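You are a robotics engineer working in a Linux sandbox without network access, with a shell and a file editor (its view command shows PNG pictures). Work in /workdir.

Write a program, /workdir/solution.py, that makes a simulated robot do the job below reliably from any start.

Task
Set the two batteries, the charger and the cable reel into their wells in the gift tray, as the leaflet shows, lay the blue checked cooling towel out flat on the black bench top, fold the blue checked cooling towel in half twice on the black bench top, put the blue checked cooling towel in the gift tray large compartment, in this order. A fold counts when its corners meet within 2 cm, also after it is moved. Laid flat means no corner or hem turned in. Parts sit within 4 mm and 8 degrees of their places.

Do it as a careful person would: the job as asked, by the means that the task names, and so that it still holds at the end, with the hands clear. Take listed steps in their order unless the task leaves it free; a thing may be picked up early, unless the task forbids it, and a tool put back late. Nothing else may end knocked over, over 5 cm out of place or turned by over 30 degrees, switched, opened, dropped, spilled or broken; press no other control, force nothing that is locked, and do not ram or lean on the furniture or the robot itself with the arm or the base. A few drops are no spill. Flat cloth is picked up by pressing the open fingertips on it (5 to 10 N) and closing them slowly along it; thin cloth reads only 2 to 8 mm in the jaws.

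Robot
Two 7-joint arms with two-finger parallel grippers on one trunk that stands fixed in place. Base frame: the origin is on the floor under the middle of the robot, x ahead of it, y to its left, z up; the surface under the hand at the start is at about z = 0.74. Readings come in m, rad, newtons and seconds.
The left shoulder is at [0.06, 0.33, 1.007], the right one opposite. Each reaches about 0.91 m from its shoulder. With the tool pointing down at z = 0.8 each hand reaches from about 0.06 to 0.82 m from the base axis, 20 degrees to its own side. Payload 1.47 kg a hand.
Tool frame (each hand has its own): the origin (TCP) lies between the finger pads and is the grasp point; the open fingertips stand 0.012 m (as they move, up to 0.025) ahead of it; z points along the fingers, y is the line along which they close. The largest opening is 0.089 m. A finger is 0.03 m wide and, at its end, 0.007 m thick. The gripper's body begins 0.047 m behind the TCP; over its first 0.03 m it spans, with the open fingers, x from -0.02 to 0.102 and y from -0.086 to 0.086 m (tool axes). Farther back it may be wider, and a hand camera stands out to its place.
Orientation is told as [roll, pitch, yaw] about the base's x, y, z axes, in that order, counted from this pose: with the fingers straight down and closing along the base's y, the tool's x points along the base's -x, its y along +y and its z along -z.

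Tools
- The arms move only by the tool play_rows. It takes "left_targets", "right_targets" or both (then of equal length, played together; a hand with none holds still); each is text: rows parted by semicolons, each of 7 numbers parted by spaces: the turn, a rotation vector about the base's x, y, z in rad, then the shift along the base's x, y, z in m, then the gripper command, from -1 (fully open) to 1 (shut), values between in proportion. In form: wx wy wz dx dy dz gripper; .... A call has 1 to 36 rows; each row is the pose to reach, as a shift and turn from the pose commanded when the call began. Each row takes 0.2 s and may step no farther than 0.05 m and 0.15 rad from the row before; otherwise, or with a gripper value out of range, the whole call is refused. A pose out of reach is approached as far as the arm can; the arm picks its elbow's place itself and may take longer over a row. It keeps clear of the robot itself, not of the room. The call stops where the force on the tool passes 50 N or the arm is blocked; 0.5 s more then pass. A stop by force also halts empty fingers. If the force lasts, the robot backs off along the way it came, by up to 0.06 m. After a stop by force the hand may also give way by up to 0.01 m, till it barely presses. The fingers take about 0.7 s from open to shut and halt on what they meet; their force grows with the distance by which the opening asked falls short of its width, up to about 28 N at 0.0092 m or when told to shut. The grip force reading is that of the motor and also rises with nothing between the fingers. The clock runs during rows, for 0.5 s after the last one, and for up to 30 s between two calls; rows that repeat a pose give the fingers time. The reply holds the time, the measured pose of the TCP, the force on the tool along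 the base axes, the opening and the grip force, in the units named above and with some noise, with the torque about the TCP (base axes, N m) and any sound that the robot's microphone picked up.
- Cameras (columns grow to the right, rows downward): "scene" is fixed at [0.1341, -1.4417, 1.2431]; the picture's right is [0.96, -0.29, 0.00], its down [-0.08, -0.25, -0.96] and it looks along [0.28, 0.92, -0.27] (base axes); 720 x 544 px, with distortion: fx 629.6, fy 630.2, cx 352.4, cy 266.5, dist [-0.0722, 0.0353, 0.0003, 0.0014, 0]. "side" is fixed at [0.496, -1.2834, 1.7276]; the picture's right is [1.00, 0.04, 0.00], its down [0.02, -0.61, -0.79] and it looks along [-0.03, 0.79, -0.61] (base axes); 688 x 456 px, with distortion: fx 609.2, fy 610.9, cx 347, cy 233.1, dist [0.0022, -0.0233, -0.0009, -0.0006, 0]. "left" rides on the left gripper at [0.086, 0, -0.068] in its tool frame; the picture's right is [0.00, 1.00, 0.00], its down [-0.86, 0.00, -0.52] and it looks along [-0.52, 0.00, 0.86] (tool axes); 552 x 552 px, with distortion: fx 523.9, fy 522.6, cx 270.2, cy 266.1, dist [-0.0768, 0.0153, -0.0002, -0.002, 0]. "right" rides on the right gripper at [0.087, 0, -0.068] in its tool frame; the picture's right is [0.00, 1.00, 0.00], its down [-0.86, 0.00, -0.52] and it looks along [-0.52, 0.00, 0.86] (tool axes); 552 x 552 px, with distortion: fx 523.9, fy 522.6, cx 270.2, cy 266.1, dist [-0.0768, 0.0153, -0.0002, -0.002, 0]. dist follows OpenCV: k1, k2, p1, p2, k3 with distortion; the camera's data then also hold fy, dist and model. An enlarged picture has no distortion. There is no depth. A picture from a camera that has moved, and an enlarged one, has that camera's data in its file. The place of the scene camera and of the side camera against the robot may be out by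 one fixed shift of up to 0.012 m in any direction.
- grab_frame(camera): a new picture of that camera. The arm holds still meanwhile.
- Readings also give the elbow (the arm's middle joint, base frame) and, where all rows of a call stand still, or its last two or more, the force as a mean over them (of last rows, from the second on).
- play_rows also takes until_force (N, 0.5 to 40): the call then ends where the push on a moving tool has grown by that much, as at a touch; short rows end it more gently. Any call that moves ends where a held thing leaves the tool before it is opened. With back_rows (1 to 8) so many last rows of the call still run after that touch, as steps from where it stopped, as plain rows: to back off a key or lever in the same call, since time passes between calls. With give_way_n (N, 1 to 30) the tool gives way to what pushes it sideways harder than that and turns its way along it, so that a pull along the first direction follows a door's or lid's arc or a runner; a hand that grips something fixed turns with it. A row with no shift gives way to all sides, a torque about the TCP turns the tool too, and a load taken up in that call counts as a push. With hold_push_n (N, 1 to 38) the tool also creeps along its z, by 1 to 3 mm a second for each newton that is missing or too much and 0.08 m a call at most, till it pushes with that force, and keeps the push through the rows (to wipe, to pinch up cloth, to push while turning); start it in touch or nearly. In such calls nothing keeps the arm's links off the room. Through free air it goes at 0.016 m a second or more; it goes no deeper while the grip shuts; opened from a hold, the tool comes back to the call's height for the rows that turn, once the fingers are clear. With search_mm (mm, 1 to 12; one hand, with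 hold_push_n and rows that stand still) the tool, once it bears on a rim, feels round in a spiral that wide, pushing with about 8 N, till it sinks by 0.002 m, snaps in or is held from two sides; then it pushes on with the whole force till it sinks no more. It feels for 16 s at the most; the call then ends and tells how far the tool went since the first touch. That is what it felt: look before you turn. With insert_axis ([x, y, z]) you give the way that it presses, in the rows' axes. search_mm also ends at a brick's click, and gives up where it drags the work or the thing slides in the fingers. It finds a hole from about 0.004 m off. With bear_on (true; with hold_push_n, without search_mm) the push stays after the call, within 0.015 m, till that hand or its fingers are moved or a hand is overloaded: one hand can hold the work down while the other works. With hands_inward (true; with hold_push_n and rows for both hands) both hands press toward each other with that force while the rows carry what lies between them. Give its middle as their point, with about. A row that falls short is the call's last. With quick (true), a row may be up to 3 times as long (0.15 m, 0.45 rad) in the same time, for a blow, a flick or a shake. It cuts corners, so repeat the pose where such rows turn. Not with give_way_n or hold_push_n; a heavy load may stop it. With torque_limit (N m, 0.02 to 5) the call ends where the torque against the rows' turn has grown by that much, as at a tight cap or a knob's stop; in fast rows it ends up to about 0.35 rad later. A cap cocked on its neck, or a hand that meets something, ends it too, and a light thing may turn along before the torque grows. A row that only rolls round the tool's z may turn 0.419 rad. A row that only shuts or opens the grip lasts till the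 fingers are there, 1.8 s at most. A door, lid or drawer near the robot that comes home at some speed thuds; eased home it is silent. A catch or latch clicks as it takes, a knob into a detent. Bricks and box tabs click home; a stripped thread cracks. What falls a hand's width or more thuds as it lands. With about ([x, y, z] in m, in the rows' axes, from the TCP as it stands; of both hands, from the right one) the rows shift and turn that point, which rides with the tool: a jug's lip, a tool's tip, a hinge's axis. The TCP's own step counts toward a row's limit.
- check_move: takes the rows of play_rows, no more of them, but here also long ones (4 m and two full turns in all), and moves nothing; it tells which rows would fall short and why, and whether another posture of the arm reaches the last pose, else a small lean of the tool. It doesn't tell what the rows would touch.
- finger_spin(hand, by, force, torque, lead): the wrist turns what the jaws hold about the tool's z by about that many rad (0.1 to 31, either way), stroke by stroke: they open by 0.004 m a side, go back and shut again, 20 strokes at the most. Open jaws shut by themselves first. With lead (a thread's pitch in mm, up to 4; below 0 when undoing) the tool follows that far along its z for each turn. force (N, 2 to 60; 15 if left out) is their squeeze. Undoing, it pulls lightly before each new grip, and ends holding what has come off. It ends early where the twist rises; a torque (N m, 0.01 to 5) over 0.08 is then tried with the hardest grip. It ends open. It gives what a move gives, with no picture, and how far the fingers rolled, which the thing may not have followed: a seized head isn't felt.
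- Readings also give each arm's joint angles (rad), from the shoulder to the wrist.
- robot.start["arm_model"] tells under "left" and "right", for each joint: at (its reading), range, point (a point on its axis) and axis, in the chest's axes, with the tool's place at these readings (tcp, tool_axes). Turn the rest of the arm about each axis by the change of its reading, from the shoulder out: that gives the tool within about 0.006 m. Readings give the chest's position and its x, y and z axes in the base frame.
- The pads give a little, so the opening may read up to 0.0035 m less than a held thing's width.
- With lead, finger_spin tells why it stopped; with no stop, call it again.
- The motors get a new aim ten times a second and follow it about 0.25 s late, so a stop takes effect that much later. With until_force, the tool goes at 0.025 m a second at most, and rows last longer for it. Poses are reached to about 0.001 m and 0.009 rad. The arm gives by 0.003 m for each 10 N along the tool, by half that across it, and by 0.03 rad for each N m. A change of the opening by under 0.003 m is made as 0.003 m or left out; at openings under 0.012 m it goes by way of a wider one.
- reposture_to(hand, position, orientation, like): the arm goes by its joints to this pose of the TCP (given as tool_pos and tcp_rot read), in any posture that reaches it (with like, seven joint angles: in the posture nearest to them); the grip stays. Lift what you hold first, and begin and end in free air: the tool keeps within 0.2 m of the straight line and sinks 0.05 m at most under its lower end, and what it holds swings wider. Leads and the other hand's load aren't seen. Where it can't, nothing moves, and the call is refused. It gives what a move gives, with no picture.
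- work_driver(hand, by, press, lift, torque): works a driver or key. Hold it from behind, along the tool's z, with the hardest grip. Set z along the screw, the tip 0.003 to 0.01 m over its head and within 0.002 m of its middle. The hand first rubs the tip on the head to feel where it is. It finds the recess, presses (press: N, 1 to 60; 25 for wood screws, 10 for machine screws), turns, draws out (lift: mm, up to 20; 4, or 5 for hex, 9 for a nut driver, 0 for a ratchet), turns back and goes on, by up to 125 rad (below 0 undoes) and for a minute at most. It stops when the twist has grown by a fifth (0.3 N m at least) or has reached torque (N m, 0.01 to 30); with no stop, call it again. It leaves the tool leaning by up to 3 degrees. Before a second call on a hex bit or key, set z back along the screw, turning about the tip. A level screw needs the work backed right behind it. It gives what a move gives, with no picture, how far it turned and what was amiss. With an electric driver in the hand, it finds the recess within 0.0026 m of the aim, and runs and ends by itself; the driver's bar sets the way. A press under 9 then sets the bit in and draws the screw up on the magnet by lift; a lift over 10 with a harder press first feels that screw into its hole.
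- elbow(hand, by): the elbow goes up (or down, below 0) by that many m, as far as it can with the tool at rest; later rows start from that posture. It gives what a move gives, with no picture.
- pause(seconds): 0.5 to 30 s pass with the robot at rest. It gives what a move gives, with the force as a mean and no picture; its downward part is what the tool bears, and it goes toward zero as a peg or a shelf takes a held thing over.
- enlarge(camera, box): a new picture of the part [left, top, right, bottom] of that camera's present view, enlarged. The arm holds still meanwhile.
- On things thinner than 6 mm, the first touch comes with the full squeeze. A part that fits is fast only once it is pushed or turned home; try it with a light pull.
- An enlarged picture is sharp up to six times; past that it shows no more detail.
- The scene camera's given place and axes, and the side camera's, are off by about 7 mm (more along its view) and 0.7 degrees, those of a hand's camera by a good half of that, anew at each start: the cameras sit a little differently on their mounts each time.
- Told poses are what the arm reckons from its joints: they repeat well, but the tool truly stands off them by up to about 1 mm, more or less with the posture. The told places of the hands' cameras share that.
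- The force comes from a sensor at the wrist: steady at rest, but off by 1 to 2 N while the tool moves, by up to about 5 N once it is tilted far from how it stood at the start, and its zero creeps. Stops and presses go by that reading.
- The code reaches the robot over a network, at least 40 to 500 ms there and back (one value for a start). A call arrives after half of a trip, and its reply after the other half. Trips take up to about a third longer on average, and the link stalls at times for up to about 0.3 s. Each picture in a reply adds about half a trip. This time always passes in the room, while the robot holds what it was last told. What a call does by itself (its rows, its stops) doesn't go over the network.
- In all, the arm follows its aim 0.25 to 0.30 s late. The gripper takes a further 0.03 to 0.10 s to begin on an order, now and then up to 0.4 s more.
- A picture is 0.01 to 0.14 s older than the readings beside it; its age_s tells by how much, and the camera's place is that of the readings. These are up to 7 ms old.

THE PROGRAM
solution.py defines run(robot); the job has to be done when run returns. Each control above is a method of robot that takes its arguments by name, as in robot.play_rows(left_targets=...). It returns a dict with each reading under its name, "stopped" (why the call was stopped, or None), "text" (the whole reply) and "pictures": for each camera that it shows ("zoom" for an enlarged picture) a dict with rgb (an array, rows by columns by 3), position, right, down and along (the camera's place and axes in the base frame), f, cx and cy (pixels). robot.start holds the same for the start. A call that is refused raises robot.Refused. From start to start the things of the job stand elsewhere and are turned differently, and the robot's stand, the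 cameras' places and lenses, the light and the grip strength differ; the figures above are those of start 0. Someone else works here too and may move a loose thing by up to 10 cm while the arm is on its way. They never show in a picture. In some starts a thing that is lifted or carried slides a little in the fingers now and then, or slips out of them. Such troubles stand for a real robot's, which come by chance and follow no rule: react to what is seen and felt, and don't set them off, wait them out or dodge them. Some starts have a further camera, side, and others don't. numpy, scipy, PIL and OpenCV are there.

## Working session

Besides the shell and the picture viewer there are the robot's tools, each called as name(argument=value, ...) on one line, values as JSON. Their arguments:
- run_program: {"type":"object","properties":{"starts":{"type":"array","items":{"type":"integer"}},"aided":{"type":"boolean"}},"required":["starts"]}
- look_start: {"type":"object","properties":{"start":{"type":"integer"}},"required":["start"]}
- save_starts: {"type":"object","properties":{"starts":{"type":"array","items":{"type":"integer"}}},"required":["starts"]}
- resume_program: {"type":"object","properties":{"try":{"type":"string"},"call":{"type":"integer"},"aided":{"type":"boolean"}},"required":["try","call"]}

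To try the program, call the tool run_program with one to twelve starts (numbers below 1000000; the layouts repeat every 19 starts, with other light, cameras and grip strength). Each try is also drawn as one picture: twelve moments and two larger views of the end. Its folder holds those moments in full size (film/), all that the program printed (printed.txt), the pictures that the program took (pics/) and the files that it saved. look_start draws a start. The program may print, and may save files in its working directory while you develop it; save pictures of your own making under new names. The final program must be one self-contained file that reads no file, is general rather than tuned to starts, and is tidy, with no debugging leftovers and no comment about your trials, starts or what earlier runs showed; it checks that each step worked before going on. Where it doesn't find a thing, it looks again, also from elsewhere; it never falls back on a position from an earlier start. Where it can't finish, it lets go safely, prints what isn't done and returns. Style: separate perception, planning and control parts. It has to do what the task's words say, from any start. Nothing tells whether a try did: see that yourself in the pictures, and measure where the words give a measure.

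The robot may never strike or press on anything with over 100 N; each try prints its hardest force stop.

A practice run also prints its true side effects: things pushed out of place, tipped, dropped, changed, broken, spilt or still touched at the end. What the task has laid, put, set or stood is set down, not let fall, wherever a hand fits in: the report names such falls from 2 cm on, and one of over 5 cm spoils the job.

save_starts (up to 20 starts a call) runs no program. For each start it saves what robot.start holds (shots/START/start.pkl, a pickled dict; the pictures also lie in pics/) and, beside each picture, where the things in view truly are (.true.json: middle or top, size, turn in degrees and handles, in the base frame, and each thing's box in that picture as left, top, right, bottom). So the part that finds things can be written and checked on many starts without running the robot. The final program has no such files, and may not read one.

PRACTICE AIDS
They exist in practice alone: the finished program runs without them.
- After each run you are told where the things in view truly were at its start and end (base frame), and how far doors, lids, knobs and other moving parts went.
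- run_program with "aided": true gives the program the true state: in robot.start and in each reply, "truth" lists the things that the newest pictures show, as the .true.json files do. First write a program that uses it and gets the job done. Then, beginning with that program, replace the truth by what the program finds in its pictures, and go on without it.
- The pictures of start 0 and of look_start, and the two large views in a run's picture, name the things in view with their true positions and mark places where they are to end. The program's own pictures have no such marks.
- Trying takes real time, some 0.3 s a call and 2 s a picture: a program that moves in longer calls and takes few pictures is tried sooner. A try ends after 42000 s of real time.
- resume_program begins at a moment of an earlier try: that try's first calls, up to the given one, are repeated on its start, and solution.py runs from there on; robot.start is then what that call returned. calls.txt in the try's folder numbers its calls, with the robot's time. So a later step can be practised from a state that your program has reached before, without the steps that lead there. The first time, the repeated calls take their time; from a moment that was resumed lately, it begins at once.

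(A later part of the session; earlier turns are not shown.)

```bash
cd /workdir/dev; cmp ../solution.py ../runs/102_start151/solution.py && echo same; sed -n 9,10p b_tray.py; python3 u.py 4 400 0.23 102s157:439,459,462,908
```

```text
same
WELLS = ((BATTERY, -0.094, math.pi / 2), (BATTERY, -0.052, math.pi / 2),
         (CHARGER, 0.008, -math.pi / 2), (REEL, 0.08, math.pi / 2))
```

View /workdir/v/a.jpg

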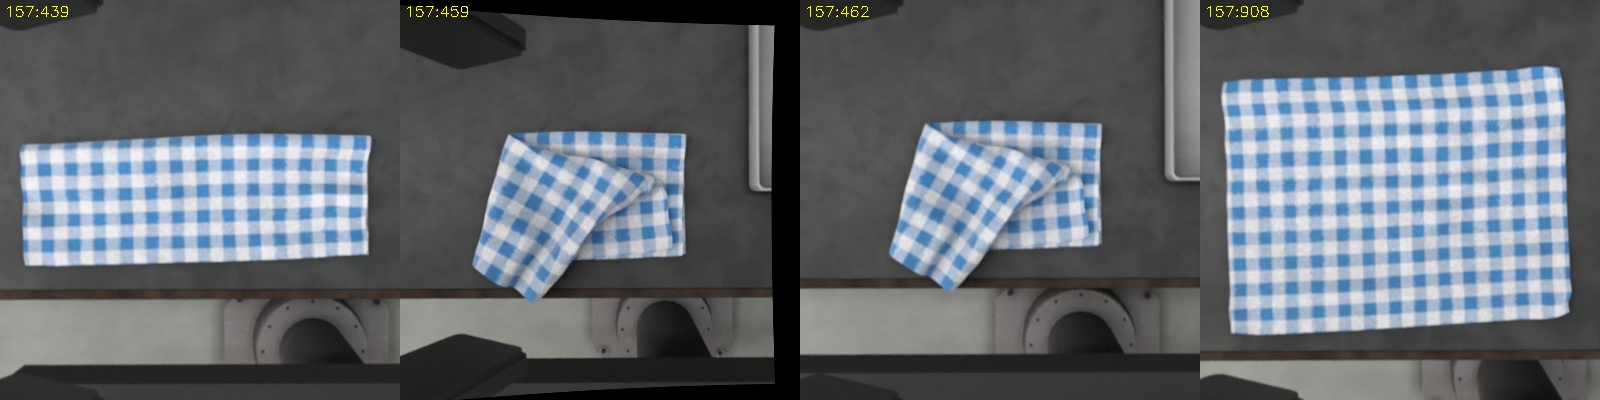

